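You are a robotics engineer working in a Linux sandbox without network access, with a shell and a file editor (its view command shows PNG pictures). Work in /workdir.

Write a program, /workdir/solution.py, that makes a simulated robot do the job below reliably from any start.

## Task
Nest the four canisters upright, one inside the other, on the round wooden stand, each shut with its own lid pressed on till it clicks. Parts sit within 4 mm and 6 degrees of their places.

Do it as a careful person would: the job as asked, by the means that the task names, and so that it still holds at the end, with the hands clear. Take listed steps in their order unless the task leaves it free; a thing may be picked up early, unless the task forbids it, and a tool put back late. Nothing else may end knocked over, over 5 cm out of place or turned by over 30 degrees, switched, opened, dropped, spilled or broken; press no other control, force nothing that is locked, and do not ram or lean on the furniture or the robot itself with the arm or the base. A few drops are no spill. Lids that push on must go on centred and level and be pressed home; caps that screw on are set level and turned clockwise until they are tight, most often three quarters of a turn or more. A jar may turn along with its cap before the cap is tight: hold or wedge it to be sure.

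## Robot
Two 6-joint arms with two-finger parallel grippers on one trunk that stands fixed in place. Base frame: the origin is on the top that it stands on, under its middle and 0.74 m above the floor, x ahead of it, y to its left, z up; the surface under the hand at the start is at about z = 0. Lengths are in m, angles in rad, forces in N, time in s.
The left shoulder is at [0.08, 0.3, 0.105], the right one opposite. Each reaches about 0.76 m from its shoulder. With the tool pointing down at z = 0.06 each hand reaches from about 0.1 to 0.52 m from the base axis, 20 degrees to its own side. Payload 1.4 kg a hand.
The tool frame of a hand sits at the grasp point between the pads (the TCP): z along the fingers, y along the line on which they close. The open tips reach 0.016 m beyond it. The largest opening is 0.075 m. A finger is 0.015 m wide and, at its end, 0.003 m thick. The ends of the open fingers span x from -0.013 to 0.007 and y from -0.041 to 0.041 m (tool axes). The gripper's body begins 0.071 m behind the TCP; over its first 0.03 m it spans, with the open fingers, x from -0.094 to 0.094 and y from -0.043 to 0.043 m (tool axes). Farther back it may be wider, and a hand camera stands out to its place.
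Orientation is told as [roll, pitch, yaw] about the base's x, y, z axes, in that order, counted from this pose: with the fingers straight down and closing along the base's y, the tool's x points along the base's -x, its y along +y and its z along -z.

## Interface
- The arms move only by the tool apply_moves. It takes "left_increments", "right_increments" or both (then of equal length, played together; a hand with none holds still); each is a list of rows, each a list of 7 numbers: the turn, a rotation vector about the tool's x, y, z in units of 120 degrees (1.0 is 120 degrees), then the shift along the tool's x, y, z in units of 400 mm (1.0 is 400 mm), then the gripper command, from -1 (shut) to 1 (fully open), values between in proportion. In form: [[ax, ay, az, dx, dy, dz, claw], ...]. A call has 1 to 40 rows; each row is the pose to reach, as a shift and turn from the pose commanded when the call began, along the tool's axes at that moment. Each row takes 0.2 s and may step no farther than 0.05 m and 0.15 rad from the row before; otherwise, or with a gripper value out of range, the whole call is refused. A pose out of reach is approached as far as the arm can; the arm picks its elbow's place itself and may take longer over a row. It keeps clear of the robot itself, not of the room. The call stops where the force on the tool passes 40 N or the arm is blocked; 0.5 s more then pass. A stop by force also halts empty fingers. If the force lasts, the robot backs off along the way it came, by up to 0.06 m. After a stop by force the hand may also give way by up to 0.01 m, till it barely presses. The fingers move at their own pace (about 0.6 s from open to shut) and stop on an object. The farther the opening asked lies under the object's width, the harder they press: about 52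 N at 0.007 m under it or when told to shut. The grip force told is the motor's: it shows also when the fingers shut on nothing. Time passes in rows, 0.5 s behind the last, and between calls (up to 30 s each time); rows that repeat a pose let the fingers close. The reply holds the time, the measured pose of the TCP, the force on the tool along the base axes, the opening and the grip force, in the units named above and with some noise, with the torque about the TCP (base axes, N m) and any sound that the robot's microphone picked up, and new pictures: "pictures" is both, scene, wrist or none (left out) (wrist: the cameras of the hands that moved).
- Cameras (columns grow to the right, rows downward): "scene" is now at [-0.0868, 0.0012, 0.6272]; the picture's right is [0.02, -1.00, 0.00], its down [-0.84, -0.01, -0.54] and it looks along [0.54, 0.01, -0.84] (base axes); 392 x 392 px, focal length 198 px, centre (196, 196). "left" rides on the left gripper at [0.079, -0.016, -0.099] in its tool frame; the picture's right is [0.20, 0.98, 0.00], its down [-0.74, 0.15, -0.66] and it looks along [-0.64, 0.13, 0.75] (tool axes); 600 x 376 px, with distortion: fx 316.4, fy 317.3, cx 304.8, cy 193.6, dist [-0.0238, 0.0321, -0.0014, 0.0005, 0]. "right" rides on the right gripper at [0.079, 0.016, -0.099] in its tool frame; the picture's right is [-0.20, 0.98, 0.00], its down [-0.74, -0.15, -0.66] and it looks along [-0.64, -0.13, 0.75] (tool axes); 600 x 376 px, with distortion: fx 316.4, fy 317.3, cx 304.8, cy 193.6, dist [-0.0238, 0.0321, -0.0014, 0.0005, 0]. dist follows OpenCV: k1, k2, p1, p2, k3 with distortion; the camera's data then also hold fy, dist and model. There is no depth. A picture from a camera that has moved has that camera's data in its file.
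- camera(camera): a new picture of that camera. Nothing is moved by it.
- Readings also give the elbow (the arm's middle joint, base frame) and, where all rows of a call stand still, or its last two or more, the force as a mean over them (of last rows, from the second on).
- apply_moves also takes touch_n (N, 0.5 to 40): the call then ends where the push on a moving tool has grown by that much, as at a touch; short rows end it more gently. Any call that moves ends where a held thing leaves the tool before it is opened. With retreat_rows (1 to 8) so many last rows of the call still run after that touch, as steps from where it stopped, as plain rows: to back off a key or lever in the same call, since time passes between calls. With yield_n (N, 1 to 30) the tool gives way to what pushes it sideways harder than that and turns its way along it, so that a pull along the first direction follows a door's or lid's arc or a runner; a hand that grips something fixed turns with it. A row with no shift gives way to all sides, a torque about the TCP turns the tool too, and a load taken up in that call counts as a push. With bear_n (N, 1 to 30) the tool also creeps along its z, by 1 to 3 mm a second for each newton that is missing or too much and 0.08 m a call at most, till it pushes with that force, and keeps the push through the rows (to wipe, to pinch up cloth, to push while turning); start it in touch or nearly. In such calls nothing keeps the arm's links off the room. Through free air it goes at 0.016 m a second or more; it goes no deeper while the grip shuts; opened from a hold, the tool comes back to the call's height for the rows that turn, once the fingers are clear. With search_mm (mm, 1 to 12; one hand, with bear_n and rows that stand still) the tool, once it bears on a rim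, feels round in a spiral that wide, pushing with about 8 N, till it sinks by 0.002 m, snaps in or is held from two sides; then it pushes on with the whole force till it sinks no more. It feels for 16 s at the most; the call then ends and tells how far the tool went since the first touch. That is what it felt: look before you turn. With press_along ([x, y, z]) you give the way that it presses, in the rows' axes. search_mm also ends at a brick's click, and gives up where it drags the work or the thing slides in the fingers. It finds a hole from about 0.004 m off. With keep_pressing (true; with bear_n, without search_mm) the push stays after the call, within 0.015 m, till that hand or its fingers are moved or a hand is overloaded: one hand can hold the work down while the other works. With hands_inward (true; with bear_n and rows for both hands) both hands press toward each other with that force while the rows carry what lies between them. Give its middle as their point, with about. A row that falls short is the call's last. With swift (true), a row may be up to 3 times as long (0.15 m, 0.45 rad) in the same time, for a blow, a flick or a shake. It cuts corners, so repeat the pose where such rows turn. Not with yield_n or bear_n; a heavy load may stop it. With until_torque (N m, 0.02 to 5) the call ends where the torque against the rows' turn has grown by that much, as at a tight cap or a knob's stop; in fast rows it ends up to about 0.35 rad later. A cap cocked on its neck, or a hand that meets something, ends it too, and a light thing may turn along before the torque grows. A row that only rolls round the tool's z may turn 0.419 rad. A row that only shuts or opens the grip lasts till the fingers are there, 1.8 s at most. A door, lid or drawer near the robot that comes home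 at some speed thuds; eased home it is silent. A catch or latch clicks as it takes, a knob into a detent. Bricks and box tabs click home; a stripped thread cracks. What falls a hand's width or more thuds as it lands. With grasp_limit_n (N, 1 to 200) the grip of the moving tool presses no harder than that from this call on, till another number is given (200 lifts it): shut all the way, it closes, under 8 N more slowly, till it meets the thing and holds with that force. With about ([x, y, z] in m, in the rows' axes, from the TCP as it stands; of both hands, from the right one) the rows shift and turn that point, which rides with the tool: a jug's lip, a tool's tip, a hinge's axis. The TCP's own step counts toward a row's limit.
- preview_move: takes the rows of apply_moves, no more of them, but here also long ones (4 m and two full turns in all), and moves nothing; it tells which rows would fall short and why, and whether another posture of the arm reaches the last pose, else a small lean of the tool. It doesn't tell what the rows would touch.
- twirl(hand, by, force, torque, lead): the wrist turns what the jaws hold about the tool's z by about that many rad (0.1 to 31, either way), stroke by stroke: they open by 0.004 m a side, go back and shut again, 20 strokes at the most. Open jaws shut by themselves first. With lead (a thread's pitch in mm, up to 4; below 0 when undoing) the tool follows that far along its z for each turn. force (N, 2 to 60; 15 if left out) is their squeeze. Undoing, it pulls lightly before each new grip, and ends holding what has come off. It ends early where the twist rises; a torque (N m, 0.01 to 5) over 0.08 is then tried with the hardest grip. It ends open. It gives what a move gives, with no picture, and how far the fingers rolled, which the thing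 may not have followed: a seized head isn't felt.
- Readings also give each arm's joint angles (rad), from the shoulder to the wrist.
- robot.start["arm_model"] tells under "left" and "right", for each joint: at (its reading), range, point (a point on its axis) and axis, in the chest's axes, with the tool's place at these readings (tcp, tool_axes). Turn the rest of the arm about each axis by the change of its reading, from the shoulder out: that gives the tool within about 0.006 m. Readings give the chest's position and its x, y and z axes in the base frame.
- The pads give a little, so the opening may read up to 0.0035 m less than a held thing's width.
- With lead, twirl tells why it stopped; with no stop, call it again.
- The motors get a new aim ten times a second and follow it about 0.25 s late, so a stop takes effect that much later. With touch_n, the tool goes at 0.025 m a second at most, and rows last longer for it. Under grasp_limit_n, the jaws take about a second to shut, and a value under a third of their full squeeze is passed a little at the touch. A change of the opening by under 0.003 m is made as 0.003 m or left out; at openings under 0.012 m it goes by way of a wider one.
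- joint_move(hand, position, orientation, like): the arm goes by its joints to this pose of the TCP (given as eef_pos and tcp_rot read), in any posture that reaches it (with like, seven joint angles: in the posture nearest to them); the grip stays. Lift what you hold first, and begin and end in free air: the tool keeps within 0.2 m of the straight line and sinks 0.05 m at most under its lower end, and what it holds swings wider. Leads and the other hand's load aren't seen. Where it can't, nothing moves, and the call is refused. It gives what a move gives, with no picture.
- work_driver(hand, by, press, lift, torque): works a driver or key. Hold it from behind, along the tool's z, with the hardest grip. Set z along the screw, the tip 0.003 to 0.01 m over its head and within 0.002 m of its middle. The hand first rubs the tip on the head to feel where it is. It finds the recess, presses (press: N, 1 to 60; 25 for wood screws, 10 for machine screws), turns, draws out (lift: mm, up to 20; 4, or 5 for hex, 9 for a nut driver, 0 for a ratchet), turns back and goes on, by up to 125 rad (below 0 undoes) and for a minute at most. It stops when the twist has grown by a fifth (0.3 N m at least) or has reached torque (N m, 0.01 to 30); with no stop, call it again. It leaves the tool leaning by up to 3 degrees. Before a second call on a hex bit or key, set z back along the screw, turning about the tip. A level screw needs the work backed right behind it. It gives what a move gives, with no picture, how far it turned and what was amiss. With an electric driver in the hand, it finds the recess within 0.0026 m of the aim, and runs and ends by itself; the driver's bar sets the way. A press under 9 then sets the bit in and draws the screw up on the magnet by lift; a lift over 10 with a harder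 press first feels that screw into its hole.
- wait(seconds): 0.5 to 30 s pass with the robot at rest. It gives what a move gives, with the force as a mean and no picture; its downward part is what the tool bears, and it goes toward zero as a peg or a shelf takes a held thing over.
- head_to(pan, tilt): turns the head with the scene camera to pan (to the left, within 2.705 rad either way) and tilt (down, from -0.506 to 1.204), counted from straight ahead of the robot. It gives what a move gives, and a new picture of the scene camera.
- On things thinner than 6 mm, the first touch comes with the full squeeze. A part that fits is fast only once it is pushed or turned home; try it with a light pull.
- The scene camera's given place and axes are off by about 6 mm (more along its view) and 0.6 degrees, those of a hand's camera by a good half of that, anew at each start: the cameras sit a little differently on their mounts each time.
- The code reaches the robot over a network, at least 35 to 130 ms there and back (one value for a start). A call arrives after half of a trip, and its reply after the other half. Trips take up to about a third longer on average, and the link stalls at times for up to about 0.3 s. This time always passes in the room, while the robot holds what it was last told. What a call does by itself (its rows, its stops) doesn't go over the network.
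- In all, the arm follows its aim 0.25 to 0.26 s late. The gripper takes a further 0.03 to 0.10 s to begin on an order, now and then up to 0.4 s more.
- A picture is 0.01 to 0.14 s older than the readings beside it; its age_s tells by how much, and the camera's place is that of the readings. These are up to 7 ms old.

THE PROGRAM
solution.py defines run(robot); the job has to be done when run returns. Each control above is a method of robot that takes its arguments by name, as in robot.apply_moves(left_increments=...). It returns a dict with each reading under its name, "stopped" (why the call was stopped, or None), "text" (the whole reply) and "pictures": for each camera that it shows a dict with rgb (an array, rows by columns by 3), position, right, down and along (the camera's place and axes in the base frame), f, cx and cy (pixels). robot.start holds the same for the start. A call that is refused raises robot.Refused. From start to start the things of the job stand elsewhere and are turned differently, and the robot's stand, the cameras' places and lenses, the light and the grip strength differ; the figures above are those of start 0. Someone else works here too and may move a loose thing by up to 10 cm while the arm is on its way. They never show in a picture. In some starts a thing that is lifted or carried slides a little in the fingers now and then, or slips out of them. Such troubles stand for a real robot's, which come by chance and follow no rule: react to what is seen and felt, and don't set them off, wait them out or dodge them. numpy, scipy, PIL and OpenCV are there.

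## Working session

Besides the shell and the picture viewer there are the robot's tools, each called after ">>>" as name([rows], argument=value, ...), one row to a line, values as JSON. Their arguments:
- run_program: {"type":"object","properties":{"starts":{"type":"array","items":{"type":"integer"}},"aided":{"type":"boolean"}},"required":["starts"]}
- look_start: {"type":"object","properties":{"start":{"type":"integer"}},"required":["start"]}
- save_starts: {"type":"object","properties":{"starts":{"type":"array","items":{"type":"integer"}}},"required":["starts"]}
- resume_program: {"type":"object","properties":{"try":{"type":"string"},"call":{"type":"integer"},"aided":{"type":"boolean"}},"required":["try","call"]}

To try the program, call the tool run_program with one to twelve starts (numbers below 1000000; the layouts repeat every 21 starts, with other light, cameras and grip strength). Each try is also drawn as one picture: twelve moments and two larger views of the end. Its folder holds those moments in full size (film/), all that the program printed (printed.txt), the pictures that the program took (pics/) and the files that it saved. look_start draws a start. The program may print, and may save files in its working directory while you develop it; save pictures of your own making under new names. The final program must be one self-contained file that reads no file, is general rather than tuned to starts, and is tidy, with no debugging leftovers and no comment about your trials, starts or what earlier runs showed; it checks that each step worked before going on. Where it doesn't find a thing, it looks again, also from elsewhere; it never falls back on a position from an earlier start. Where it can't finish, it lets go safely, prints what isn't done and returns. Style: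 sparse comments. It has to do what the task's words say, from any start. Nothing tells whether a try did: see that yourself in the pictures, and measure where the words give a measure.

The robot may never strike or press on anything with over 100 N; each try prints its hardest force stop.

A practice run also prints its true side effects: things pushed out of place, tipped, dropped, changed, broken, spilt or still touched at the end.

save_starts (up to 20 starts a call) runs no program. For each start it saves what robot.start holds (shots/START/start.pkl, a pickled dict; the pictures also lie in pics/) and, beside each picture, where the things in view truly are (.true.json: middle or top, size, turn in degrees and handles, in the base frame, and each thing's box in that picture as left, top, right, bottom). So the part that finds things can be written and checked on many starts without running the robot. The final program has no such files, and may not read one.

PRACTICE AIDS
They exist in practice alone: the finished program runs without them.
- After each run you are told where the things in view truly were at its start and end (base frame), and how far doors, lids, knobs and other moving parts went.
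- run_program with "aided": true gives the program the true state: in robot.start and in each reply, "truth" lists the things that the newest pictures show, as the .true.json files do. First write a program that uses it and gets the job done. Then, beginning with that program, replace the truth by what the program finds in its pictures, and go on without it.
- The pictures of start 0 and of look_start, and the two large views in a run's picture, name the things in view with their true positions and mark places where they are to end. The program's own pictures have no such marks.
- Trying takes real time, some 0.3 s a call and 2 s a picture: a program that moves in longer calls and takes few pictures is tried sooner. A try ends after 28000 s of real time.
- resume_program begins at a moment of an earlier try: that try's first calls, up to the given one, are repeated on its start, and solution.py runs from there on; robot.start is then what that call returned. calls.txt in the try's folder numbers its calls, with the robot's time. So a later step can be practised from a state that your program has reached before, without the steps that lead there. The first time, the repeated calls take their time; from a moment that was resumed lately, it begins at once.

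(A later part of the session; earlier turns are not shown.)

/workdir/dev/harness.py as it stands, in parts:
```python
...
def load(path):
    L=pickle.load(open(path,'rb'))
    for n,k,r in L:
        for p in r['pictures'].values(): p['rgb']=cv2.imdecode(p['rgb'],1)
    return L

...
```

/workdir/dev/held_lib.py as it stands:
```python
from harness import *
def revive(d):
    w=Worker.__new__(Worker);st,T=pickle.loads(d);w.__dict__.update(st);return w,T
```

```bash
cd /workdir/dev; sed -n 40,62p src/p3.py; cat harness.py; cat res.sh; cat final.py; cat mk.sh; cat n.sh
```

```text
            elif not thing.lid:
                z = PINCHED * thing.height * cos
                opening = ((thing.height - z) * sin + 5 * MM) / (1 - sin ** 2 / 2)
                tips = [-thing.radius - 2 * MM + cos * opening / 2, 0, z]
                yield cls(thing, tips - FINGER[0, 0] * axes[:, 2], axes, opening, WALL + 2 * MM, True)

    def tool(self, places, yaws):
        frames = turn(np.asarray(yaws)[..., None] * UP)
        return places + frames @ self.offset, frames @ self.axes

    def origins(self, places, axes):
        return places - axes @ (self.axes.T @ self.offset)

    def tilts(self, axes):
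        return np.arccos((axes[..., 2, :] @ self.axes[2]).clip(-1, 1))


class Planner:
    """Finds holds, stances, ways, free spots and the next move."""

    def __init__(self, belief, arms):
        self.belief, self.arms = belief, arms
        self.table, self.steepest = None, 1.
"""Development wrapper: records calls, prints belief against truth."""
import pickle,time,sys,traceback
SRC=''.join(open(f'/workdir/dev/src/p{i}.py').read() for i in (1,2,3,4))
import types,os,linecache
if not os.path.exists('/workdir/dev/all.py') or open('/workdir/dev/all.py').read()!=SRC: open('/workdir/dev/all.py','w').write(SRC)
if os.environ.get('SUBS'):
    for a,b in eval(open('/workdir/dev/subs.py').read())[os.environ['SUBS']]: assert a in SRC,a;SRC=SRC.replace(a,b)
nest=sys.modules['nest']=types.ModuleType('nest');G=nest.__dict__
exec(compile(SRC,'/workdir/dev/all.py','exec'),G);globals().update({k:v for k,v in G.items() if not k.startswith('__')})
np.set_printoptions(precision=1,suppress=True,linewidth=200)
KEY={'wooden':'stand','flour':'flour canister','sugar':'sugar canister','coffee':'coffee canister','tea':'tea canister','large':'large lid','medium':'medium lid','small':'small lid','tiny':'tiny lid'}
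class Rec:
    def __init__(s,robot):
        s.r=robot;s.start=robot.start;s.Refused=robot.Refused;s.log=[('start',{},robot.start)];s.T={};s.upd(robot.start);s.pics=0
    def upd(s,r):
        for t in r.get('truth',[]):
            k=t['name'].split()[0]
            if k in KEY: s.T[KEY[k]]=t
    def __getattr__(s,n):
        if n=='preview_move': return s.r.preview_move
        def f(**k):
            r=getattr(s.r,n)(**k);s.log.append((n,k,r));s.upd(r);s.pics+=len(r.get('pictures') or ())
            if r.get('stopped') or r.get('heard'): say('   !',r.get('stopped'),r.get('heard'))
            if 'out of reach' in r['text']: say('   ! short',r['text'].split('as far as the arm can:')[1].split('\n')[0][:120])
            return r
        return f
    def save(s):
        L=[]
        for n,k,r in s.log:
            r=dict(r);r['text']=r.get('text','').split('time_s')[0][:400]
            r['pictures']={c:dict(p,rgb=cv2.imencode('.png',p['rgb'])[1]) for c,p in (r.get('pictures') or {}).items()}
            L.append((n,k,r))
        pickle.dump(L,open('log.pkl','wb'))
REC=[None];OUT=[]
def say(*a): OUT.append('%3d '%(BASE_CALL[0]+len(REC[0].log)-1)+' '.join(map(str,a)))
def short(x):
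    if isinstance(x,(Thing,Arm)): return x.name.replace(' canister','')
    if isinstance(x,Hold): return '%s p%.2f y%.0f'%(short(x.thing),x.pitch,x.offset[1]*1e3)
    if isinstance(x,np.ndarray): return str((x*1e3).round(1))
    if isinstance(x,float): return '%.3f'%x
    if isinstance(x,(list,tuple)): return '[%d]'%len(x)
    return str(x)
def wrap(cls,name,after=None,before=True):
    f=getattr(cls,name)
    def g(self,*a,**k):
        if before: say(name,*map(short,a))
        try: o=f(self,*a,**k)
        except Trouble as e:
            if not getattr(e,'told',0): say('   TROUBLE in',name,e);e.told=1
            raise
        if after: after(self,o,*a)
        return o
    setattr(cls,name,g)
def foot(n):
    t=REC[0].T[n];return np.array([*t['centre'][:2],t['foot_top_z'][0]])
def rel(w,a,b):
    T=REC[0].T
    if a.name in T and b.name in T:
        return 'true %s tilt %s'%(short(foot(a.name)-foot(b.name)),T[a.name]['tilt'])
    return ''
def after_observe(w,o,arm,view,*a):
    for t in o:
        if o[t] is False and t.name in REC[0].T: say('    MISS',short(t),FITS.get(t.name),'off by %.0f'%(norm(w.belief.place(t)-foot(t.name))*1e3))
        if o[t] and t.seat and o.get(t.seat) and not t.holder and sys._getframe(2).f_code.co_name=='centre': say('    check',short(t),rel(w,t,t.seat),'believed',short(w.belief.place(t)-w.belief.place(t.seat)))
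    say('    see',' '.join('%s%s%s'%(t.name[:3],{True:'+',False:'-',None:'?'}[r],FITS.get(t.name,'')) for t,r in o.items() if r is not None or t.name in FITS));FITS.clear();BEST.clear()
FITS={};BEST={}
def after_fit(b,o,t,*a):
    if o and o[3]+.3*o[4]>BEST.get(t.name,-9):
        BEST[t.name]=o[3]+.3*o[4];FITS[t.name]='%d/%d/%.1f'%(o[3]*100,o[4]*100,norm(o[0][:3])*1e3)
def after_search(w,o,*a):
    say('    found',[(t.name[:3],int(norm((w.belief.place(t)-foot(t.name))[:2])*1e3) if t.name in REC[0].T else '') for t in w.belief.present if t.found and not t.confirmed])
def after_lower(w,h,arm,seat,*a):
    say('    rests at',short(h),'held tilt',short(w.belief.mean[arm.load.slot][3:]),'w %.1f'%(arm.opening*1e3))
def after_deliver(w,o,arm,seat):
    if isinstance(seat,Thing):
        if seat.lid: say('    shut',short(seat))
    checkpoint(w)
def after_pick(w,o,arm,hold,yaw):
    say('    held',short(w.belief.mean[hold.thing.slot]),'planned',short(-hold.offset),'w %.1f'%(arm.opening*1e3),'lag',short(arm.lag()))
STATES=[]
def bare(w):
    V=[a.view for a in w.arms]
    for a in w.arms: a.view=None
    d=pickle.dumps(({k:v for k,v in w.__dict__.items() if k not in('robot','first_view')},REC[0].T))
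    for a,v in zip(w.arms,V): a.view=v
    return d
def keep_states():
    f=Worker.observe
    def g(w,arm,reply,*a):
        i=[i for i,l in enumerate(REC[0].log) if l[2] is reply][0]
        STATES.append((i,arm.name,sys._getframe(3).f_code.co_name,bare(w)));return f(w,arm,reply,*a)
    Worker.observe=g
SP=[]
def after_follow(b,o,t,view):
    (pl,sc),(_,st)=SP[-2:];err=norm((b.place(t)-foot(t.name))[:2])*1e3 if t.name in REC[0].T else -1
    if o: say('    => MOVED',short(t),'%.2f/%.2f err %.0f'%(sc,st,err))
    elif sc>st+.05 or err>20: say('    stays',short(t),'%.2f/%.2f err %.0f'%(sc,st,err))
def instrument():
    keep_states()
    wrap(Belief,'spot',lambda b,o,*a:SP.append(o),False);wrap(Belief,'follow',after_follow,False)
    for n in ('sweep','inspect','park','lose','advance','drag','fetch'): wrap(Worker,n)
    wrap(Worker,'pick',after_pick);wrap(Worker,'deliver',after_deliver);wrap(Worker,'let_go',lambda w,o,arm:say('    let go',short(o-w.belief.place(arm.errand)) if isinstance(arm.errand,Thing) else ''),False);wrap(Worker,'grasp',before=False);wrap(Worker,'centre',lambda w,o,t,seat:(t.in_place and say('    =>',short(t),rel(w,t,seat).replace('true ',''),'nudges',t.nudges),checkpoint(w)),False);wrap(Worker,'unload');wrap(Worker,'survey',lambda w,o:checkpoint(w));wrap(Worker,'search',after_search)
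    wrap(Worker,'observe',after_observe,False);wrap(Belief,'fit',after_fit,False)
    wrap(Driver,'bear_down',lambda w,o,arm,f:say('    bear',f,'z %.1f'%(arm.pose()[0][2]*1e3),short(arm.pose()[0][:2]),o[arm.name+'_contact_force']),False)
def main(robot,job=None,tail=12):
    REC[0]=r=Rec(robot);t0=time.time();c0=time.process_time()
    try: (job or G['run'])(r)
    except Exception: say('Traceback',' < '.join('%s:%d'%(f.name,f.lineno) for f in traceback.extract_tb(sys.exc_info()[2])[::-1] if f.name!='g'),repr(sys.exc_info()[1]))
    say('calls',len(r.log),'pics',r.pics,'real %.0f cpu %.0f'%(time.time()-t0,time.process_time()-c0))
    r.save();pickle.dump(STATES,open('states.pkl','wb'));open('notes.txt','w').write('\n'.join(OUT)+'\n')
    K=[' '.join(l.replace('TROUBLE in','T').replace('canister','').replace('tilt 0','').split())[:110] for l in OUT if 'TROUBLE' in l or '=>' in l or ('!' in l and 'snap' not in l and 'left the' not in l) or 'Traceback' in l or ' calls ' in l]
    K=[l for k,l in enumerate(K) if k==0 or l.split()[1:]!=K[k-1].split()[1:]];print('; '.join(K[-tail:]))
def load(path):
    L=pickle.load(open(path,'rb'))
    for n,k,r in L:
        for p in r['pictures'].values(): p['rgb']=cv2.imdecode(p['rgb'],1)
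    return L

def checkpoint(w):
    open('ck_%d.pkl'%(BASE_CALL[0]+len(REC[0].log)-1),'wb').write(bare(w))
BASE_CALL=[0]
def restore(robot,run,call):
    w=Worker.__new__(Worker);d,T=pickle.load(open(f'/workdir/runs/{run}/ck_{call}.pkl','rb'));w.__dict__.update(d);w.robot=robot
    robot.T={**T,**robot.T};BASE_CALL[0]=call;w.take(robot.start);w.sounds='';w.calls=call;w.planner.__dict__.setdefault('steepest',1.)
    for a in w.arms: a.__dict__={**Arm(a.name,w.belief).__dict__,**a.__dict__}
    for t in w.things.values(): t.__dict__={**Thing(t.name,0).__dict__,**t.__dict__}
    for a in w.arms:
        p=dict(pickle.load(open('/workdir/shots/0/start.pkl','rb'))['pictures'][a.name]);a.view=View(p)
    return w
#!/bin/bash
# res.sh RUN CALL : make solution.py resume from that checkpoint; no args: whole job
if [ -z "$1" ]; then J="None"; else J="lambda r: harness.restore(r,'$1',$2).work()"; fi
cat > /workdir/solution.py <<F
import sys; sys.path.insert(0,'/workdir/dev')
import harness
harness.instrument()
def run(robot):
    harness.main(robot,$J,${3:-16})
F
"""final.py RUN... : offsets of the nested things from the stand's centre, from the last truth entries and the offsets at enclosure"""
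from harness import *
for run in sys.argv[1:]:
    L=pickle.load(open(f'/workdir/runs/{run}/log.pkl','rb'));rel={};N=['stand','flour canister','sugar canister','coffee canister','tea canister'];LID=dict(zip(N[1:],['large lid','medium lid','small lid','tiny lid']));cur={};last={}
    for i,(n,k,r) in enumerate(L):
        T={KEY[t['name'].split()[0]]:t for t in r.get('truth',[]) if t['name'].split()[0] in KEY}
        for c,l in LID.items():
            if c not in T and l in T and c in cur and cur[c].get('shut'): T[c]=dict(T[l],turn=None,lid=1)
            if c in T and l in T and norm(np.array(T[c]['centre'][:2])-T[l]['centre'][:2])<.003: T[c]=dict(T[c],shut=1)
            elif c in T and c in cur and cur[c].get('shut'): T[c]=dict(T[c],shut=1)
        cur.update(T)
        for a,b in zip(N[1:],N):
            if a in T and b in T and T[b]['tilt']<1 and T[a]['tilt']<1:
                d=(np.array(T[a]['centre'])-T[b]['centre'])[:2]*1e3
                if norm(d)<12: rel.setdefault(a,[]).append((i,d))
    print(run,' | '.join('%s %s'%(a[:3],' '.join('%d:%.1f'%(i,norm(d)) for i,d in (rel[a][:0]+rel[a][-1:]))) for a in N[1:] if a in rel))
#!/bin/bash
# usage: mk.sh starts...
export OMP_NUM_THREADS=1 OPENBLAS_NUM_THREADS=1
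python -c "import harness"
printf '%s\n' "$@" | xargs -P2 -I{} timeout 500 python mock.py {} 2>&1 | sort -n | cut -c1-420
#!/bin/bash
grep -v '^ *File\|^ *[~^]' /workdir/runs/$1/notes.txt | cut -c1-170 | awk -v a=${2:-0} -v b=${3:-99999} '$1+0>=a && $1+0<=b'
```

```bash
cd /workdir; grep -H "slipped out" runs/0[23]*/notes.txt | cut -c1-140; echo; ls runs | tail -40; cd dev; ./n.sh 034_start8 340 365
```

```text
runs/030_start11/notes.txt: 57    TROUBLE in fetch the tea canister slipped out
runs/033_start1/notes.txt:444    TROUBLE in deliver the large lid slipped out
runs/034_start8/notes.txt:352    TROUBLE in pick the sugar canister slipped out

016_start17
017_start17
018_start17
019_start17
020_start17
021_start17
022_start17
023_start0
023_start1
023_start3
023_start7
024_start1
024_start2
024_start3
024_start4
025_start11
025_start14
026_start14
027_start14
028_start11
029_start11
030_start11
031_start11
032_start11
033_start1
033_start11
033_start14
033_start3
033_start5
033_start6
034_start10
034_start12
034_start13
034_start15
034_start16
034_start18
034_start19
034_start20
034_start8
034_start9
342     see sug+62/89/17.0
342    TROUBLE in grasp the sugar canister has moved
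342 advance sugar flour
342 park right
343     stays stand 0.10/-1.00 err 6
343 pick left sugar p0.46 y-0 0.899
346     see sug+65/92/0.4
349     see sug+52/76/0.5
352    ! stopped in row 7 (left hand): the held thing left the tool; the commanded pose is now the measured one None
352    TROUBLE in pick the sugar canister slipped out
353 inspect sugar
353 park right
355     see sug+47/94/19.6
355 advance sugar flour
355 park right
356     stays stand 0.11/-1.00 err 6
356 pick left sugar p0.46 y-0 0.918
359     see sug+62/91/1.6
362     see sug+47/75/0.4
```

```bash
cd /workdir; ls runs/034_start8; cat runs/034_start8/printed.txt | head -20; cat dev/mv.py; cat /tmp/a.py; cat dev/mock.py
```

```text
calls.txt
ck_103.pkl
ck_138.pkl
ck_161.pkl
ck_187.pkl
ck_189.pkl
ck_222.pkl
ck_244.pkl
ck_271.pkl
ck_273.pkl
ck_307.pkl
ck_336.pkl
ck_338.pkl
ck_381.pkl
ck_383.pkl
ck_421.pkl
ck_423.pkl
ck_47.pkl
film
film.png
log.pkl
notes.txt
pics
printed.txt
solution.py
states.pkl
77 T deliver the tiny lid did not click; 92 T deliver the hand is held up; 94 T deliver no room to put the tiny lid down; 189 => tea [0. 0. 4.] nudges 0; 273 => coffee [0. 0. 4.] nudges 0; 338 => flour [ 2. 0. 10.] nudges 0; 342 T grasp the sugar has moved; 352 T pick the sugar slipped out; 383 => sugar [0. 0. 4.] nudges 0; 423 => flour [ 1. 0. 10.] nudges 0; 425 calls 426 pics 114 real 824 cpu 56
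"""mv.py RUN: when things truly moved"""
from harness import *
L=pickle.load(open(f'/workdir/runs/{sys.argv[1]}/log.pkl','rb'));last={}
for i,(n,k,r) in enumerate(L):
    for t in r.get('truth',[]):
        key=KEY.get(t['name'].split()[0]) or t['name'];c=np.array(t['centre'])
        if key in last and norm(c-last[key][1])>.004 and key.startswith(tuple(sys.argv[2:]) or ''): print(key,last[key][0],last[key][1].round(3).tolist(),'->',i,c.tolist(),t['tilt'])
        last[key]=i,c
import sys; sys.path.insert(0,'/workdir/dev')
from harness import *
L=load(f'/workdir/runs/{sys.argv[1]}/log.pkl');side=sys.argv[2]
for i in range(int(sys.argv[3]),int(sys.argv[4])):
    n,k,r=L[i];T={t['name'].split()[0]:t for t in r.get('truth',[])}
    print(i,n,np.array(r[side+'_eef_pos'])*1e3,np.array(r[side+'_tcp_rot'])*57.3,r[side+'_contact_force'],r[side+'_torque'],r[side+'_gripper_width'],r[side+'_grip_force'],r.get('heard'),r['stopped'] and r['text'][:400], [(x,T[x]['centre'],T[x]['tilt']) for x in sys.argv[5:] if x in T])
"""Kinematic mock: perfect perception, teleporting things; tests the planner."""
from harness import *
import harness,json
class MockRobot:
    class Refused(Exception): pass
    def __init__(s,start): s.start=start
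def layout(s):
    T={KEY[t['name'].split()[0]]:np.array(t['centre'])*[1,1,0] for t in json.load(open(f'/workdir/shots/{s}/pics/000_scene.true.json'))['things']}
    return T
class Mock(Worker):
    def __init__(s,seed,T):
        st=pickle.load(open(f'/workdir/shots/{seed%21}/start.pkl','rb'))
        super().__init__(MockRobot(st));s.notes=[];s.seed=seed;s.T=T;s.fails=0
        for a in s.arms: a.view=View(st['pictures'][a.name])
    def survey(s):
        for n,p in s.T.items(): s.belief.put(s.things[n],p,.001);s.things[n].confirmed=True
        for a in s.arms:
            a.joints=a.command=a.lookout(1.65*a.side,.22,.21);a.parked=a.in_step=True
        s.planner.table=ConvexHull(np.vstack([s.belief.place(t)+ring(t.radius,0,around(16)) for t in s.belief.present]+[a.base for a in s.arms])[:,:2]).equations
    def drive(s,arm,j):
        room=leeway(j)
        if room.min()<-.005: s.notes.append('ROOM%.3f'%room.min())
        arm.joints=arm.command=j[-1];return 0*j[-1]
    def bear_down(s,arm,f): s.sounds+='snap'
    def get_in_step(s,arm): arm.in_step=True
    def set_grip(s,arm,o,f=0): arm.grip=o;arm.opening=o if o else s.w
    def travel(s,arm,*goals):
        try: super().travel(arm,*goals)
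        except Trouble:
            st=np.array([arm.state(*arm.pose()),arm.state(*arm.pose(goals[0]))])
            s.notes.append('NOWAY %s %s %s %s %s'%(sys._getframe(1).f_code.co_name,arm.name,st.round(2).tolist(),s.planner.clearance(arm,*arm.poses(st),arm.opening,arm.load and arm.hold()).round(3).tolist(),arm.load and arm.load.name));raise SystemError
    def snapshot(s,arm): return None
    def glance(s,*a): return 0
    def observe(s,arm,reply,things,reach=0): return {t:True for t in things}
    def find_all(s): pass
    def advance(s,*a):
        try: super().advance(*a)
        except Trouble as e:
            for a in s.arms: a.view=None
            pickle.dump({k:v for k,v in s.__dict__.items() if k not in('robot','first_view')},open('/tmp/stuck%d.pkl'%s.seed,'wb'))
            raise SystemError('STUCK '+str(e))
    def land(s,arm,seat,yaw,goal,h):
        t=arm.load;super().land(arm,seat,yaw,goal,h);s.belief.put(t,goal,.001)
    def grasp(s,arm,hold,yaw,rise):
        s.w=hold.width;s.notes.append('%s:%s/%.2f'%(arm.name[0],hold.thing.name[:3],hold.pitch));super().grasp(arm,hold,yaw,rise)
    def drag(s,arm,hold,yaw,spot):
        s.w=0;s.notes.append('%s:DRAG %s/%.2f>(%.2f,%.2f)'%(arm.name[0],hold.thing.name[:3],hold.pitch,*spot[:2]));super().drag(arm,hold,yaw,spot);s.belief.put(hold.thing,spot,.001);hold.thing.confirmed=True
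    def send(s,arm,j,**k): arm.joints=arm.command=j[-1]-arm.give(j[-1],-3*UP)
    def fetch(s,*a): super().fetch(*a);s.notes[-1]+='FETCH'
    def deliver(s,arm,seat):
        if not isinstance(seat,Thing): s.notes[-1]+='>(%.2f,%.2f)'%tuple(seat[:2])
        super().deliver(arm,seat)
def shuffle(T,seed):
    "someone moves one thing by up to 10 cm"
    r=np.random.default_rng(seed);names=[n for n in T if n!='stand']
    while True:
        n=r.choice(names);a=r.uniform(0,7);p=T[n]+r.uniform(.05,.1)*np.array([np.cos(a),np.sin(a),0])
        if all(norm(p-q)>THINGS[n][1]+THINGS[m][1]+.01 for m,q in T.items() if m!=n) and min(norm(abs(p)-BASE)-.08,norm(p)-.08)>THINGS[n][1] and p[0]>.05: T[n]=p;return n
if __name__=='__main__':
    for s in map(int,sys.argv[1:]):
        T=layout(s%21);moved=shuffle(T,s) if s>20 else ''
        w=Mock(s,T);t0=time.time()
        try: w.work()
        except (Trouble,SystemError) as e: w.notes.append('TROUBLE '+str(e))
        print(s,'OK ' if not w.undone() else 'FAIL',moved[:3],' '.join(w.notes),'%.0fs'%(time.time()-t0),flush=True)
```

```bash
cd /workdir; python /tmp/a.py 034_start8 left 347 357 sugar medium coffee small tea tiny | cut -c1-700; python /tmp/a.py 033_start1 left 440 447 large | cut -c1-500;python /tmp/a.py 033_start1 right 440 447 large | cut -c1-500; cd dev; python - <<'E'
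from harness import *
L=load('/workdir/runs/034_start8/log.pkl')
for i in (349,355,425):
    print(i,L[i][0]);
    for t in L[i][2].get('truth',[]): print('  ',t)
E
```

```text
347 apply_moves [306.9 597.2 133.9] [ -1.7 -27.2  53.7] [0.5, -0.1, 1.6] [-0.04, 0.04, 0.0] 0.0451 0.2 None None [('sugar', [0.306, 0.598, 0.048], 0), ('medium', [0.306, 0.598, 0.102], 0), ('coffee', [0.305, 0.598, 0.039], 0), ('tea', [0.307, 0.599, 0.029], 0), ('tiny', [0.307, 0.599, 0.056], 0)]
348 apply_moves [306.4 597.3 130.6] [ -1.7 -27.   53.9] [-0.2, -0.1, 2.4] [-0.05, 0.0, -0.03] 0.0451 0.0 None None [('sugar', [0.306, 0.598, 0.048], 0), ('medium', [0.306, 0.598, 0.102], 0), ('coffee', [0.305, 0.598, 0.039], 0), ('tea', [0.307, 0.599, 0.029], 0), ('tiny', [0.307, 0.599, 0.056], 0)]
349 apply_moves [306.3 597.3 130.6] [ -1.7 -27.   53.9] [-0.3, -1.2, 0.7] [-0.05, 0.01, -0.04] 0.0451 0.1 None None [('sugar', [0.306, 0.598, 0.048], 0), ('medium', [0.306, 0.598, 0.102], 0), ('coffee', [0.305, 0.598, 0.039], 0), ('tea', [0.307, 0.599, 0.029], 0), ('tiny', [0.307, 0.599, 0.056], 0)]
350 apply_moves [306.1 597.1 122.8] [ -1.7 -26.9  53.9] [-0.5, -1.1, 0.5] [-0.05, 0.02, 0.01] 0.0451 0.1 None None [('sugar', [0.306, 0.598, 0.048], 0), ('medium', [0.306, 0.598, 0.102], 0), ('coffee', [0.305, 0.598, 0.039], 0), ('tea', [0.307, 0.599, 0.029], 0), ('tiny', [0.307, 0.599, 0.056], 0)]
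351 apply_moves [305.5 597.7 121.2] [ -1.6 -26.7  54. ] [0.7, -0.8, 1.4] [0.01, 0.11, 0.03] 0.0222 37.7 None None [('sugar', [0.305, 0.598, 0.048], 0), ('medium', [0.305, 0.598, 0.102], 0), ('coffee', [0.305, 0.599, 0.039], 0), ('tea', [0.307, 0.599, 0.029], 0), ('tiny', [0.307, 0.599, 0.056], 0)]
352 apply_moves [309.  600.8 164.6] [ -1.8 -28.   54.2] [-0.4, -0.6, 0.9] [0.04, 0.0, -0.01] 0.0 34.4 None  [('sugar', [0.291, 0.594, 0.048], 0), ('medium', [0.291, 0.594, 0.102], 0), ('coffee', [0.284, 0.595, 0.039], 0), ('tea', [0.277, 0.596, 0.029], 0), ('tiny', [0.277, 0.596, 0.056], 0)]
353 joint_move [309.1 600.8 164.6] [ -1.8 -28.   54.2] [0.4, -0.6, 0.1] [0.01, -0.03, 0.03] 0.0 33.6 None None [('sugar', [0.291, 0.594, 0.048], 0), ('medium', [0.291, 0.594, 0.102], 0), ('coffee', [0.284, 0.595, 0.039], 0), ('tea', [0.277, 0.596, 0.029], 0), ('tiny', [0.277, 0.596, 0.056], 0)]
354 apply_moves [282.1 565.6 173.7] [-1.  -9.5 54.1] [-1.7, -1.7, -1.2] [0.06, -0.02, -0.01] 0.0 34.1 None None [('sugar', [0.291, 0.594, 0.048], 0), ('medium', [0.291, 0.594, 0.102], 0), ('coffee', [0.284, 0.595, 0.039], 0), ('tea', [0.277, 0.596, 0.029], 0), ('tiny', [0.277, 0.596, 0.056], 0)]
355 apply_moves [282.1 565.6 173.7] [-1.  -9.5 54.1] [-1.3, -1.8, -0.7] [0.02, -0.04, 0.0] 0.0 33.6 None None [('sugar', [0.291, 0.594, 0.048], 0), ('medium', [0.291, 0.594, 0.102], 0), ('coffee', [0.284, 0.595, 0.039], 0), ('tea', [0.277, 0.596, 0.029], 0), ('tiny', [0.277, 0.596, 0.056], 0)]
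356 head_to [282.1 565.7 173.7] [-1.  -9.5 54.1] [-1.4, -2.1, -1.0] [0.05, -0.05, 0.0] 0.0 34.3 None None [('sugar', [0.291, 0.594, 0.048], 0), ('medium', [0.291, 0.594, 0.102], 0), ('coffee', [0.284, 0.595, 0.039], 0), ('tea', [0.277, 0.596, 0.029], 0), ('tiny', [0.277, 0.596, 0.056], 0)]
440 apply_moves [329.5  11.9  31.6] [ -1.6 -11.4 -48.1] [0.8, 0.3, 1.5] [0.03, -0.08, 0.02] 0.0225 14.1 None None [('large', [0.331, 0.012, 0.014], 0)]
441 apply_moves [328.3  13.8  60.9] [ -1.7  -9.6 -48.1] [0.2, 1.3, -3.0] [-0.03, -0.01, 0.04] 0.0225 14.2 None None [('large', [0.33, 0.014, 0.043], 2)]
442 apply_moves [328.3  13.8  60.9] [ -1.7  -9.6 -48.1] [0.2, 0.1, -2.7] [-0.01, -0.05, -0.02] 0.0225 14.4 None None [('large', [0.33, 0.013, 0.043], 2)]
443 head_to [328.4  13.7  61. ] [ -1.7  -9.7 -48.1] [-0.2, 0.0, -1.8] [0.0, -0.04, 0.02] 0.0225 14.0 None None [('large', [0.33, 0.013, 0.043], 2)]
444 apply_moves [338.2  24.8  98.7] [ -1.7 -12.9 -46.1] [-0.1, 0.2, 0.1] [-0.03, 0.0, 0.02] 0.0 6.6 None  [('large', [0.328, 0.01, 0.014], 0)]
445 joint_move [338.1  24.7  98.7] [ -1.7 -12.9 -46.1] [0.6, -0.7, -0.3] [0.01, 0.0, 0.01] 0.0 6.3 None None [('large', [0.328, 0.01, 0.014], 0)]
446 apply_moves [304.6  57.7 116.1] [ -2.   -4.9 -46.2] [1.3, -1.0, -1.1] [-0.03, -0.03, -0.01] 0.0 6.9 None None [('large', [0.328, 0.01, 0.014], 0)]
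440 apply_moves [  49.6 -523.4  215.9] [  1.  -16.  -95.1] [0.1, -0.7, 0.0] [-0.08, -0.01, -0.03] 0.0447 0.0 None None [('large', [0.331, 0.012, 0.014], 0)]
441 apply_moves [  49.6 -523.4  215.9] [  1.  -16.  -95.1] [0.1, -0.7, -0.1] [0.01, 0.02, 0.0] 0.0447 0.1 None None [('large', [0.33, 0.014, 0.043], 2)]
442 apply_moves [  49.6 -523.4  215.9] [  1.  -16.  -95.1] [-0.1, -0.1, -0.3] [-0.01, 0.0, 0.0] 0.0447 0.1 None None [('large', [0.33, 0.013, 0.043], 2)]
443 head_to [  49.6 -523.4  215.9] [  1.  -16.  -95.1] [-0.6, -0.7, -0.7] [-0.05, 0.02, -0.04] 0.0447 0.1 None None [('large', [0.33, 0.013, 0.043], 2)]
444 apply_moves [  49.7 -523.4  215.9] [  1. -16. -95.] [0.2, 0.7, -0.3] [-0.02, 0.0, 0.02] 0.0447 0.1 None  [('large', [0.328, 0.01, 0.014], 0)]
445 joint_move [  49.7 -523.4  215.9] [  1. -16. -95.] [1.1, 0.9, -1.1] [-0.04, 0.06, -0.02] 0.0447 0.0 None None [('large', [0.328, 0.01, 0.014], 0)]
446 apply_moves [  49.7 -523.4  215.9] [  1. -16. -95.] [-0.8, 0.2, -0.6] [-0.04, 0.01, -0.01] 0.0447 0.0 None None [('large', [0.328, 0.01, 0.014], 0)]
349 apply_moves
   {'name': 'wooden stand', 'centre': [0.372, 0.251, 0.011], 'size': [0.196, 0.196, 0.022], 'yaw': -89.0, 'tilt': 0, 'foot_top_z': [0.0, 0.022]}
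   {'name': 'flour canister', 'centre': [0.374, 0.251, 0.072], 'size': [0.156, 0.156, 0.123], 'yaw': -134.0, 'tilt': 0, 'foot_top_z': [0.01, 0.133]}
   {'name': 'sugar canister', 'centre': [0.306, 0.598, 0.048], 'size': [0.124, 0.124, 0.096], 'yaw': 61.0, 'tilt': 0, 'foot_top_z': [0.0, 0.096]}
   {'name': 'coffee canister', 'centre': [0.305, 0.598, 0.039], 'size': [0.092, 0.092, 0.069], 'yaw': 0.0, 'tilt': 0, 'foot_top_z': [0.004, 0.073]}
   {'name': 'tea canister', 'centre': [0.307, 0.599, 0.029], 'size': [0.06, 0.06, 0.042], 'yaw': -81.0, 'tilt': 0, 'foot_top_z': [0.008, 0.05]}
   {'name': 'large canister lid', 'centre': [0.247, 0.03, 0.014], 'size': [0.164, 0.164, 0.028], 'yaw': -166.0, 'tilt': 0, 'foot_top_z': [0.0, 0.028]}
   {'name': 'medium canister lid', 'centre': [0.306, 0.598, 0.102], 'size': [0.132, 0.132, 0.028], 'yaw': -160.0, 'tilt': 0, 'foot_top_z': [0.088, 0.116]}
   {'name': 'tiny canister lid', 'centre': [0.307, 0.599, 0.056], 'size': [0.068, 0.068, 0.028], 'yaw': 179.0, 'tilt': 0, 'foot_top_z': [0.042, 0.07]}
355 apply_moves
   {'name': 'wooden stand', 'centre': [0.372, 0.251, 0.011], 'size': [0.196, 0.196, 0.022], 'yaw': -89.0, 'tilt': 0, 'foot_top_z': [0.0, 0.022]}
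   {'name': 'flour canister', 'centre': [0.374, 0.251, 0.072], 'size': [0.156, 0.156, 0.123], 'yaw': -134.0, 'tilt': 0, 'foot_top_z': [0.01, 0.133]}
   {'name': 'sugar canister', 'centre': [0.291, 0.594, 0.048], 'size': [0.124, 0.124, 0.096], 'yaw': 58.0, 'tilt': 0, 'foot_top_z': [0.0, 0.096]}
   {'name': 'coffee canister', 'centre': [0.284, 0.595, 0.039], 'size': [0.092, 0.092, 0.069], 'yaw': -4.0, 'tilt': 0, 'foot_top_z': [0.004, 0.073]}
   {'name': 'tea canister', 'centre': [0.277, 0.596, 0.029], 'size': [0.06, 0.06, 0.042], 'yaw': -81.0, 'tilt': 0, 'foot_top_z': [0.008, 0.05]}
   {'name': 'large canister lid', 'centre': [0.247, 0.03, 0.014], 'size': [0.164, 0.164, 0.028], 'yaw': -166.0, 'tilt': 0, 'foot_top_z': [0.0, 0.028]}
   {'name': 'medium canister lid', 'centre': [0.291, 0.594, 0.102], 'size': [0.132, 0.132, 0.028], 'yaw': -164.0, 'tilt': 0, 'foot_top_z': [0.088, 0.116]}
   {'name': 'tiny canister lid', 'centre': [0.277, 0.596, 0.056], 'size': [0.068, 0.068, 0.028], 'yaw': 179.0, 'tilt': 0, 'foot_top_z': [0.042, 0.07]}
425 apply_moves
   {'name': 'wooden stand', 'centre': [0.372, 0.251, 0.011], 'size': [0.196, 0.196, 0.022], 'yaw': -89.0, 'tilt': 0, 'foot_top_z': [0.0, 0.022]}
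   {'name': 'flour canister', 'centre': [0.373, 0.251, 0.072], 'size': [0.156, 0.156, 0.123], 'yaw': -134.0, 'tilt': 0, 'foot_top_z': [0.01, 0.133]}
   {'name': 'sugar canister', 'centre': [0.374, 0.252, 0.062], 'size': [0.124, 0.124, 0.096], 'yaw': -3.0, 'tilt': 0, 'foot_top_z': [0.014, 0.11]}
   {'name': 'coffee canister', 'centre': [0.371, 0.258, 0.052], 'size': [0.092, 0.092, 0.069], 'yaw': -65.0, 'tilt': 0, 'foot_top_z': [0.018, 0.087]}
   {'name': 'tea canister', 'centre': [0.369, 0.265, 0.043], 'size': [0.06, 0.06, 0.042], 'yaw': -142.0, 'tilt': 0, 'foot_top_z': [0.022, 0.064]}
   {'name': 'large canister lid', 'centre': [0.373, 0.251, 0.139], 'size': [0.164, 0.164, 0.028], 'yaw': -119.0, 'tilt': 0, 'foot_top_z': [0.125, 0.153]}
   {'name': 'medium canister lid', 'centre': [0.374, 0.252, 0.116], 'size': [0.132, 0.132, 0.028], 'yaw': 135.0, 'tilt': 0, 'foot_top_z': [0.102, 0.13]}
   {'name': 'tiny canister lid', 'centre': [0.369, 0.265, 0.07], 'size': [0.068, 0.068, 0.028], 'yaw': 118.0, 'tilt': 0, 'foot_top_z': [0.056, 0.084]}
```

```bash
cd /workdir/dev; ./n.sh 034_start8 305 343; grep -h "MOVED" ../runs/03[34]*/notes.txt | cut -c1-100; echo; grep -H "MISS" ../runs/03[34]*/notes.txt | awk '$2+0>47' | cut -c8-120
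```

```text
305     let go [-0.6 -0.4 86.3]
307     shut sugar
307 advance flour stand
307 park right
308 pick left flour p0.33 y77 0.412
311     see flo+67/88/1.7
314     see flo+62/45/2.2
318     see flo+57/37/2.3
319     held [   6.7  -76.1 -114.8    6.6   -8.5] planned [   4.5  -77.  -115.8] w 3.3 lag [ 1.5 13.6 -3.2  6.2  3.5  2.1]
319 deliver left stand
322     see flo+52/63/2.7 sta+57/72/0.9
328     see flo+51/60/2.7
334     let go [ 0.1 -0.5 11.4]
336 advance flour stand
336 park right
338     check flour true [ 2.  0. 10.] tilt 0 believed [ 1.4  0.9 10. ]
338     see flo+66/54/2.5 sta+59/60/0.3 sug+40/40/14.2
338     => flour [ 2.  0. 10.] tilt 0 nudges 0
338 advance sugar flour
338 park right
339     stays stand 0.11/-1.00 err 6
339 pick left sugar p0.60 y-0 0.889
342     see sug+62/89/17.0
342    TROUBLE in grasp the sugar canister has moved
342 advance sugar flour
342 park right
343     stays stand 0.10/-1.00 err 6
343 pick left sugar p0.46 y-0 0.899
282     => MOVED large lid 0.36/0.00 err 129
164     => MOVED medium lid 0.64/0.30 err 105
170     => MOVED coffee 0.38/0.11 err 49
219     => MOVED flour 0.32/-1.00 err 37

/034_start10/notes.txt: 87     MISS tiny lid 34/0/3.9 off by 8
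/034_start8/notes.txt: 66     MISS tiny lid 21/48/11.5 off by 7
/034_start8/notes.txt: 72     MISS tiny lid 30/14/0.3 off by 7
/034_start9/notes.txt: 49     MISS tiny lid 11/16/38.0 off by 408
/034_start9/notes.txt: 54     MISS tiny lid 18/7/49.9 off by 481
/034_start9/notes.txt: 59     MISS tiny lid 17/3/36.7 off by 454
```

```bash
cd /workdir/dev; for r in ../runs/03[34]*; do echo $r; cat $r/printed.txt | cut -c1-600; done; cat sc.sh; cat score.py; cat prep.py
```

```text
../runs/033_start1
152 => tea [-1. 0. 15.] nudges 0; 242 => coffee [0. 0. 4.] nudges 0; 282 => MOVED large lid 0.36/0.00 err 129; 362 => flour [-2. -1. 10.] nudges 0; 431 => sugar [-1. -1. 4.] nudges 1; 444 T deliver the large lid slipped out; 487 calls 488 pics 127 real 871 cpu 69
../runs/033_start11
81 T grasp the hand is held up; 175 => tea [0. 0. 4.] nudges 0; 261 => coffee [0. 1. 4.] nudges 0; 327 => flour [ 1. 2. 10.] nudges 0; 352 => sugar [0. 0. 4.] nudges 0; 388 calls 389 pics 101 real 723 cpu 70
../runs/033_start14
143 => tea [ 1. -1. 4.] nudges 0; 164 => MOVED medium lid 0.64/0.30 err 105; 278 => coffee [0. 0. 4.] nudges 0; 350 => flour [ 0. -2. 10.] nudges 0; 396 => sugar [-1. 0. 4.] nudges 1; 435 calls 436 pics 113 real 785 cpu 67
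../runs/033_start3
142 => tea [ 0. -1. 4.] nudges 0; 230 => coffee [-1. 0. 4.] nudges 0; 294 => flour [ 0. -2. 10.] nudges 0; 338 => sugar [-2. 0. 4.] nudges 1; 376 calls 377 pics 99 real 683 cpu 58
../runs/033_start5
168 => tea [-2. 0. 4.] nudges 2; 277 => coffee [1. 0. 4.] nudges 1; 340 => flour [ 1. 0. 10.] nudges 0; 384 => sugar [0. 0. 4.] nudges 1; 470 calls 471 pics 118 real 794 cpu 59
../runs/033_start6
132 => tea [1. 0. 4.] nudges 0; 204 => coffee [ 0. -1. 4.] nudges 0; 268 => flour [ 1. 1. 10.] nudges 0; 314 => sugar [0. 0. 4.] nudges 1; 351 calls 352 pics 93 real 608 cpu 50
../runs/034_start10
136 => tea [ 0. -1. 4.] nudges 0; 221 => coffee [0. 0. 4.] nudges 0; 287 => flour [ 1. 0. 10.] nudges 0; 315 => sugar [0. 0. 4.] nudges 0; 357 => flour [ 0. 1. 10.] nudges 0; 359 calls 360 pics 95 real 680 cpu 53
../runs/034_start12
138 => tea [-2. 0. 4.] nudges 1; 161 T deliver the coffee is not where it was; 272 => coffee [-1. -1. 4.] nudges 1; 341 => flour [ 0. 2. 10.] nudges 0; 389 => sugar [-1. 0. 4.] nudges 1; 426 => flour [ 0. 2. 10.] nudges 0; 428 calls 429 pics 109 real 775 cpu 50
../runs/034_start13
195 => tea [-2. 1. 4.] nudges 3; 260 => coffee [1. 0. 4.] nudges 0; 325 => flour [ 1. 2. 10.] nudges 0; 356 => sugar [ 0. -1. 4.] nudges 0; 395 => flour [ 0. 2. 10.] nudges 0; 397 calls 398 pics 100 real 669 cpu 50
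../runs/034_start15
132 => tea [0. 0. 4.] nudges 0; 220 => coffee [ 1. 0. 11.] nudges 0; 266 T grasp the flour is not where it was; 307 => flour [ 1. 0. 10.] nudges 0; 336 => sugar [-1. 0. 4.] nudges 0; 374 => flour [ 1. 0. 10.] nudges 0; 376 calls 377 pics 103 real 736 cpu 58
../runs/034_start16
154 => tea [0. 1. 4.] nudges 1; 183 T deliver the small lid did not click; 260 => coffee [0. 1. 4.] nudges 0; 323 => flour [ 1. -2. 10.] nudges 0; 369 => sugar [2. 0. 4.] nudges 1; 407 => flour [ 1. -2. 10.] nudges 0; 409 calls 410 pics 106 real 744 cpu 56
../runs/034_start18
110 => tea [0. 1. 4.] nudges 0; 170 => MOVED coffee 0.38/0.11 err 49; 204 => coffee [-1. 0. 4.] nudges 0; 219 => MOVED flour 0.32/-1.00 err 37; 269 => flour [ 2. 0. 10.] nudges 0; 296 => sugar [ 1. -1. 4.] nudges 0; 333 => flour [ 2. -1. 10.] nudges 0; 334 calls 335 pics 93 real 638 cpu 46
../runs/034_start19
137 => tea [-2. 0. 4.] nudges 0; 205 => coffee [0. 0. 4.] nudges 0; 295 => flour [ 1. 1. 10.] nudges 0; 339 => sugar [ 0. -1. 4.] nudges 1; 378 => flour [ 1. 0. 10.] nudges 0; 380 calls 381 pics 100 real 729 cpu 54
../runs/034_start20
141 => tea [0. 0. 4.] nudges 0; 227 => coffee [1. 0. 4.] nudges 0; 338 => flour [-2. -1. 10.] nudges 1; 404 => sugar [0. 0. 4.] nudges 1; 443 => flour [-1. -1. 10.] nudges 1; 445 calls 446 pics 115 real 822 cpu 59
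../runs/034_start8
77 T deliver the tiny lid did not click; 92 T deliver the hand is held up; 94 T deliver no room to put the tiny lid down; 189 => tea [0. 0. 4.] nudges 0; 273 => coffee [0. 0. 4.] nudges 0; 338 => flour [ 2. 0. 10.] nudges 0; 342 T grasp the sugar has moved; 352 T pick the sugar slipped out; 383 => sugar [0. 0. 4.] nudges 0; 423 => flour [ 1. 0. 10.] nudges 0; 425 calls 426 pics 114 real 824 cpu 56
../runs/034_start9
Not done: the small lid is not known to sit right on or in the coffee canister.
Not done: the coffee canister is not known to sit right on or in the sugar canister.
Not done: the medium lid is not known to sit right on or in the sugar canister.
Not done: the flour canister is not known to sit right on or in the stand.
Not done: the sugar canister is not known to sit right on or in the flour canister.
Not done: the large lid is not known to sit right on or in the flour canister.
Last trouble: the hand is held up
196 => tea [0. 1. 4.] nudges 0; 258 T bear_down stopped in row 2 (right hand): the force on the tool passed its limit at 40 N (the readings ar; 264 T deliver the coffee is not where it was; 269 T deliver the hand is held up; 305 ! stopped in row 8 (right hand): the force on the tool changed by as much as was asked; the commanded pose; 309 calls 310 pics 90 real 633 cpu 50
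#!/bin/bash
# sc.sh variant... : score with and without slides
export OMP_NUM_THREADS=1; python -c "import harness"
for v in "$@"; do S=$v; [ $v = base ] && S=
 SUBS=$S python score.py > /tmp/sc_$v.txt 2>&1 & SUBS=$S SLIDE=+slide python score.py > /tmp/sc_${v}_slide.txt 2>&1; wait
 cat /tmp/sc_$v.txt /tmp/sc_${v}_slide.txt | cut -c1-150 | awk '/^    /{n++; if(n>9) next} /^[a-z+]/{n=0} {print}'; done
from harness import *
from held_lib import revive
import glob
wrap(Belief,'fit',after_fit,False)
R=[]
for f in sorted(glob.glob('chains/*.pkl')):
    for c in pickle.load(open(f,'rb')):
        w,_=revive(c['state']);arm=[a for a in w.arms if a.name==c['arm']][0];t,seat=arm.load,arm.errand;B=w.belief;txt=''
        for k,(i,r) in enumerate(c['looks']):
            for p in r['pictures'].values(): p['rgb']=cv2.imdecode(p['rgb'],1)
            for j in range(c['looks'][k-1][0]+1 if k else i-4,i):
                kw,rr=c['calls'][j];rws=kw.get(arm.name+'_increments')
                if rws and len(rws)>8 and k:
                    rws=np.array(rws);p,a=arm.skeleton(arm.joints)[2];q=arm.solve(p+.4*rws[:,3:6]@a.T,a@turn(rws[:,:3]*2*np.pi/3))[0]
                    j0=arm.joints;arm.read(rr);end=arm.joints;arm.joints=j0
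                    arm.trail(q+np.linspace(0,1,len(q))[:,None]*(end-q[-1]),PLAY+STICTION)
                w.take(rr)
            if k==1 and os.environ.get('SLIDE'): B.mean[t.slot][2]+=(5+3*(i%7)/6)*MM
            if k==1: B.loosen(t,.3*MM,.3*MM,.003);B.loosen(seat,.5*MM)
            FITS.clear();BEST.clear();o=w.observe(arm,r,[x for x in B.present if x in (t,seat) or x.seat is seat],.45);txt+=' %s%s'%({True:'+',False:'-',None:'?'}[o[t]],FITS.get(t.name,''))
        T={KEY[x['name'].split()[0]]:x for x in r['truth'] if x['name'].split()[0] in KEY};T={**c['T'],**T}
        fresh=any(KEY.get(x['name'].split()[0])==t.name for x in r['truth'])
        if not fresh: continue
        pl,ax=B.pose(t);mid=pl+ax[:,2]*t.height/2
        e=(mid-B.place(seat)-(np.array(T[t.name]['centre'])-[*T[seat.name]['centre'][:2],T[seat.name]['foot_top_z'][0]]))*1e3
        h=arm.heading(pl);e=turn(-h*UP)@e
        R.append((t.name,c['run'],i,e,np.degrees(np.arccos(ax[2,2]))-T[t.name]['tilt'],txt))
tag=os.environ.get('SUBS','base')+os.environ.get('SLIDE','');pickle.dump(R,open(f'/tmp/score_{tag}.pkl','wb'))
out=[tag]
for n in THINGS:
    E=np.array([np.r_[r[3],r[4]] for r in R if r[0]==n])
    if len(E): out.append('  %-8s n%d mean %s rms %s max %s'%(n[:6],len(E),E.mean(0),np.sqrt((E**2).mean(0)),abs(E).max(0)))
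out.append('  all xy rms %.2f z %.2f'%(np.sqrt(np.mean([norm(r[3][:2])**2 for r in R])),np.sqrt(np.mean([r[3][2]**2 for r in R]))))
for r in R:
    if norm(r[3][:2])>2.2+1.5*(r[0][0]=='f') or abs(r[3][2])>2.5 or abs(r[4])>2.5: out.append('    %s %s %d %s %.1f%s'%(r[0][:6],*r[1:]))
print('\n'.join(out))
"""prep.py RUN... : cuts the deliveries (pick look .. last look) out of runs into chains/"""
from harness import *
from held_lib import revive
os.makedirs('chains',exist_ok=True)
for run in sys.argv[1:]:
    L=pickle.load(open(f'/workdir/runs/{run}/log.pkl','rb'));S=pickle.load(open(f'/workdir/runs/{run}/states.pkl','rb'));C=[];c=None
    for i,name,caller,d in S:
        w,T=revive(d);arm=[a for a in w.arms if a.name==name][0]
        if not arm.load or not isinstance(arm.errand,Thing): c=None;continue
        if caller=='pick': c=dict(run=run,state=d,arm=name,looks=[])
        if c is None: continue
        c['looks'].append((i,L[i][2]));c['calls']={j:(L[j][1],dict(L[j][2],pictures={})) for j in range(c['looks'][0][0]-4,i+1)}
        if caller in('press','shut','nest'): c['T']=T;C.append(c);c=None
    pickle.dump(C,open(f'chains/{run}.pkl','wb'));print(run,len(C),end='; ')
```

```bash
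cd /workdir/dev; ./n.sh 034_start15 255 280; python mv.py 034_start15 flour | head -5; ./n.sh 034_start18 166 176; ./n.sh 034_start18 216 225; ./n.sh 034_start12 152 168
```

```text
255     bear 0.0 z 117.1 [ 514.8 -184.7] [-3.6, -1.3, -1.0]
256     bear 0.0 z 117.4 [ 514.9 -185. ] [0.6, 1.1, 1.0]
257     let go [ 0.1 -0.6 85.9]
259     shut sugar
259 advance flour stand
259 park right
262 pick left flour p0.60 y-77 -0.825
266     MISS flour 21/1/4.3 off by 91
266     see flo-21/1/4.3 sug+60/72/2.8
266    TROUBLE in grasp the flour canister is not where it was
266 inspect flour
266 park right
268     MISS flour 16/0/1.6 off by 91
268     see flo-16/0/1.6 sug+64/91/4.7
268 lose flour
268 park left
270 park right
272 search [2]
272     found [('flo', 11)]
272 inspect flour
272 park right
275     see flo+65/90/9.0 sug+57/68/2.9
275 advance flour stand
275 park left
278 pick right flour p0.60 y-77 0.743
flour canister 264 [0.543, 0.043, 0.062] -> 265 [0.456, 0.061, 0.062] 0
flour canister 288 [0.456, 0.059, 0.062] -> 289 [0.457, 0.06, 0.112] 1
flour canister 291 [0.457, 0.06, 0.112] -> 292 [0.268, -0.023, 0.176] 0
flour canister 292 [0.268, -0.023, 0.176] -> 293 [0.134, -0.059, 0.108] 0
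flour canister 294 [0.134, -0.059, 0.108] -> 295 [0.244, -0.092, 0.154] 1
166     let go 
169 advance coffee sugar
169 park left
170     => MOVED coffee 0.38/0.11 err 49
170     stays large lid 0.38/0.11 err 12
170     stays medium lid 0.38/0.11 err 8
170 inspect coffee
170 park left
173     see cof+66/67/44.7
173 advance coffee sugar
173 park left
174 pick right coffee p0.33 y-0 -0.550
218     see med+60/77/0.5 sta+58/46/1.2
219     stays stand 0.18/0.11 err 12
219     => MOVED flour 0.32/-1.00 err 37
219     held [  3.5  -0.3 -29.9  -1.4  -0.4] planned [  2.5   0.  -31.7] w 22.6 lag [ 2.6 -6.9 -6.7  4.7  0.9 -1.6]
219 deliver right sugar
222     see med+55/39/0.0 cof+64/70/2.0 sug+65/86/1.1
224     see med+51/51/0.0 cof+64/73/1.9 sug+62/87/3.6 flo+45/55/19.7
154     see sma+61/76/0.1 tea+39/45/2.8 cof+54/82/0.7 sug+39/61/1.5
156     see sma+60/76/0.0 tea+55/47/1.0 cof+54/58/0.7
161     MISS coffee 24/0/1.4 off by 1
161     see sma+60/77/0.1 cof-24/0/1.4
161    TROUBLE in deliver the coffee canister is not where it was
162 unload right
162 deliver right [ 400. -440.    0.]
165     see sma+63/74/0.0 sug+69/74/1.9 cof+59/66/2.4
```

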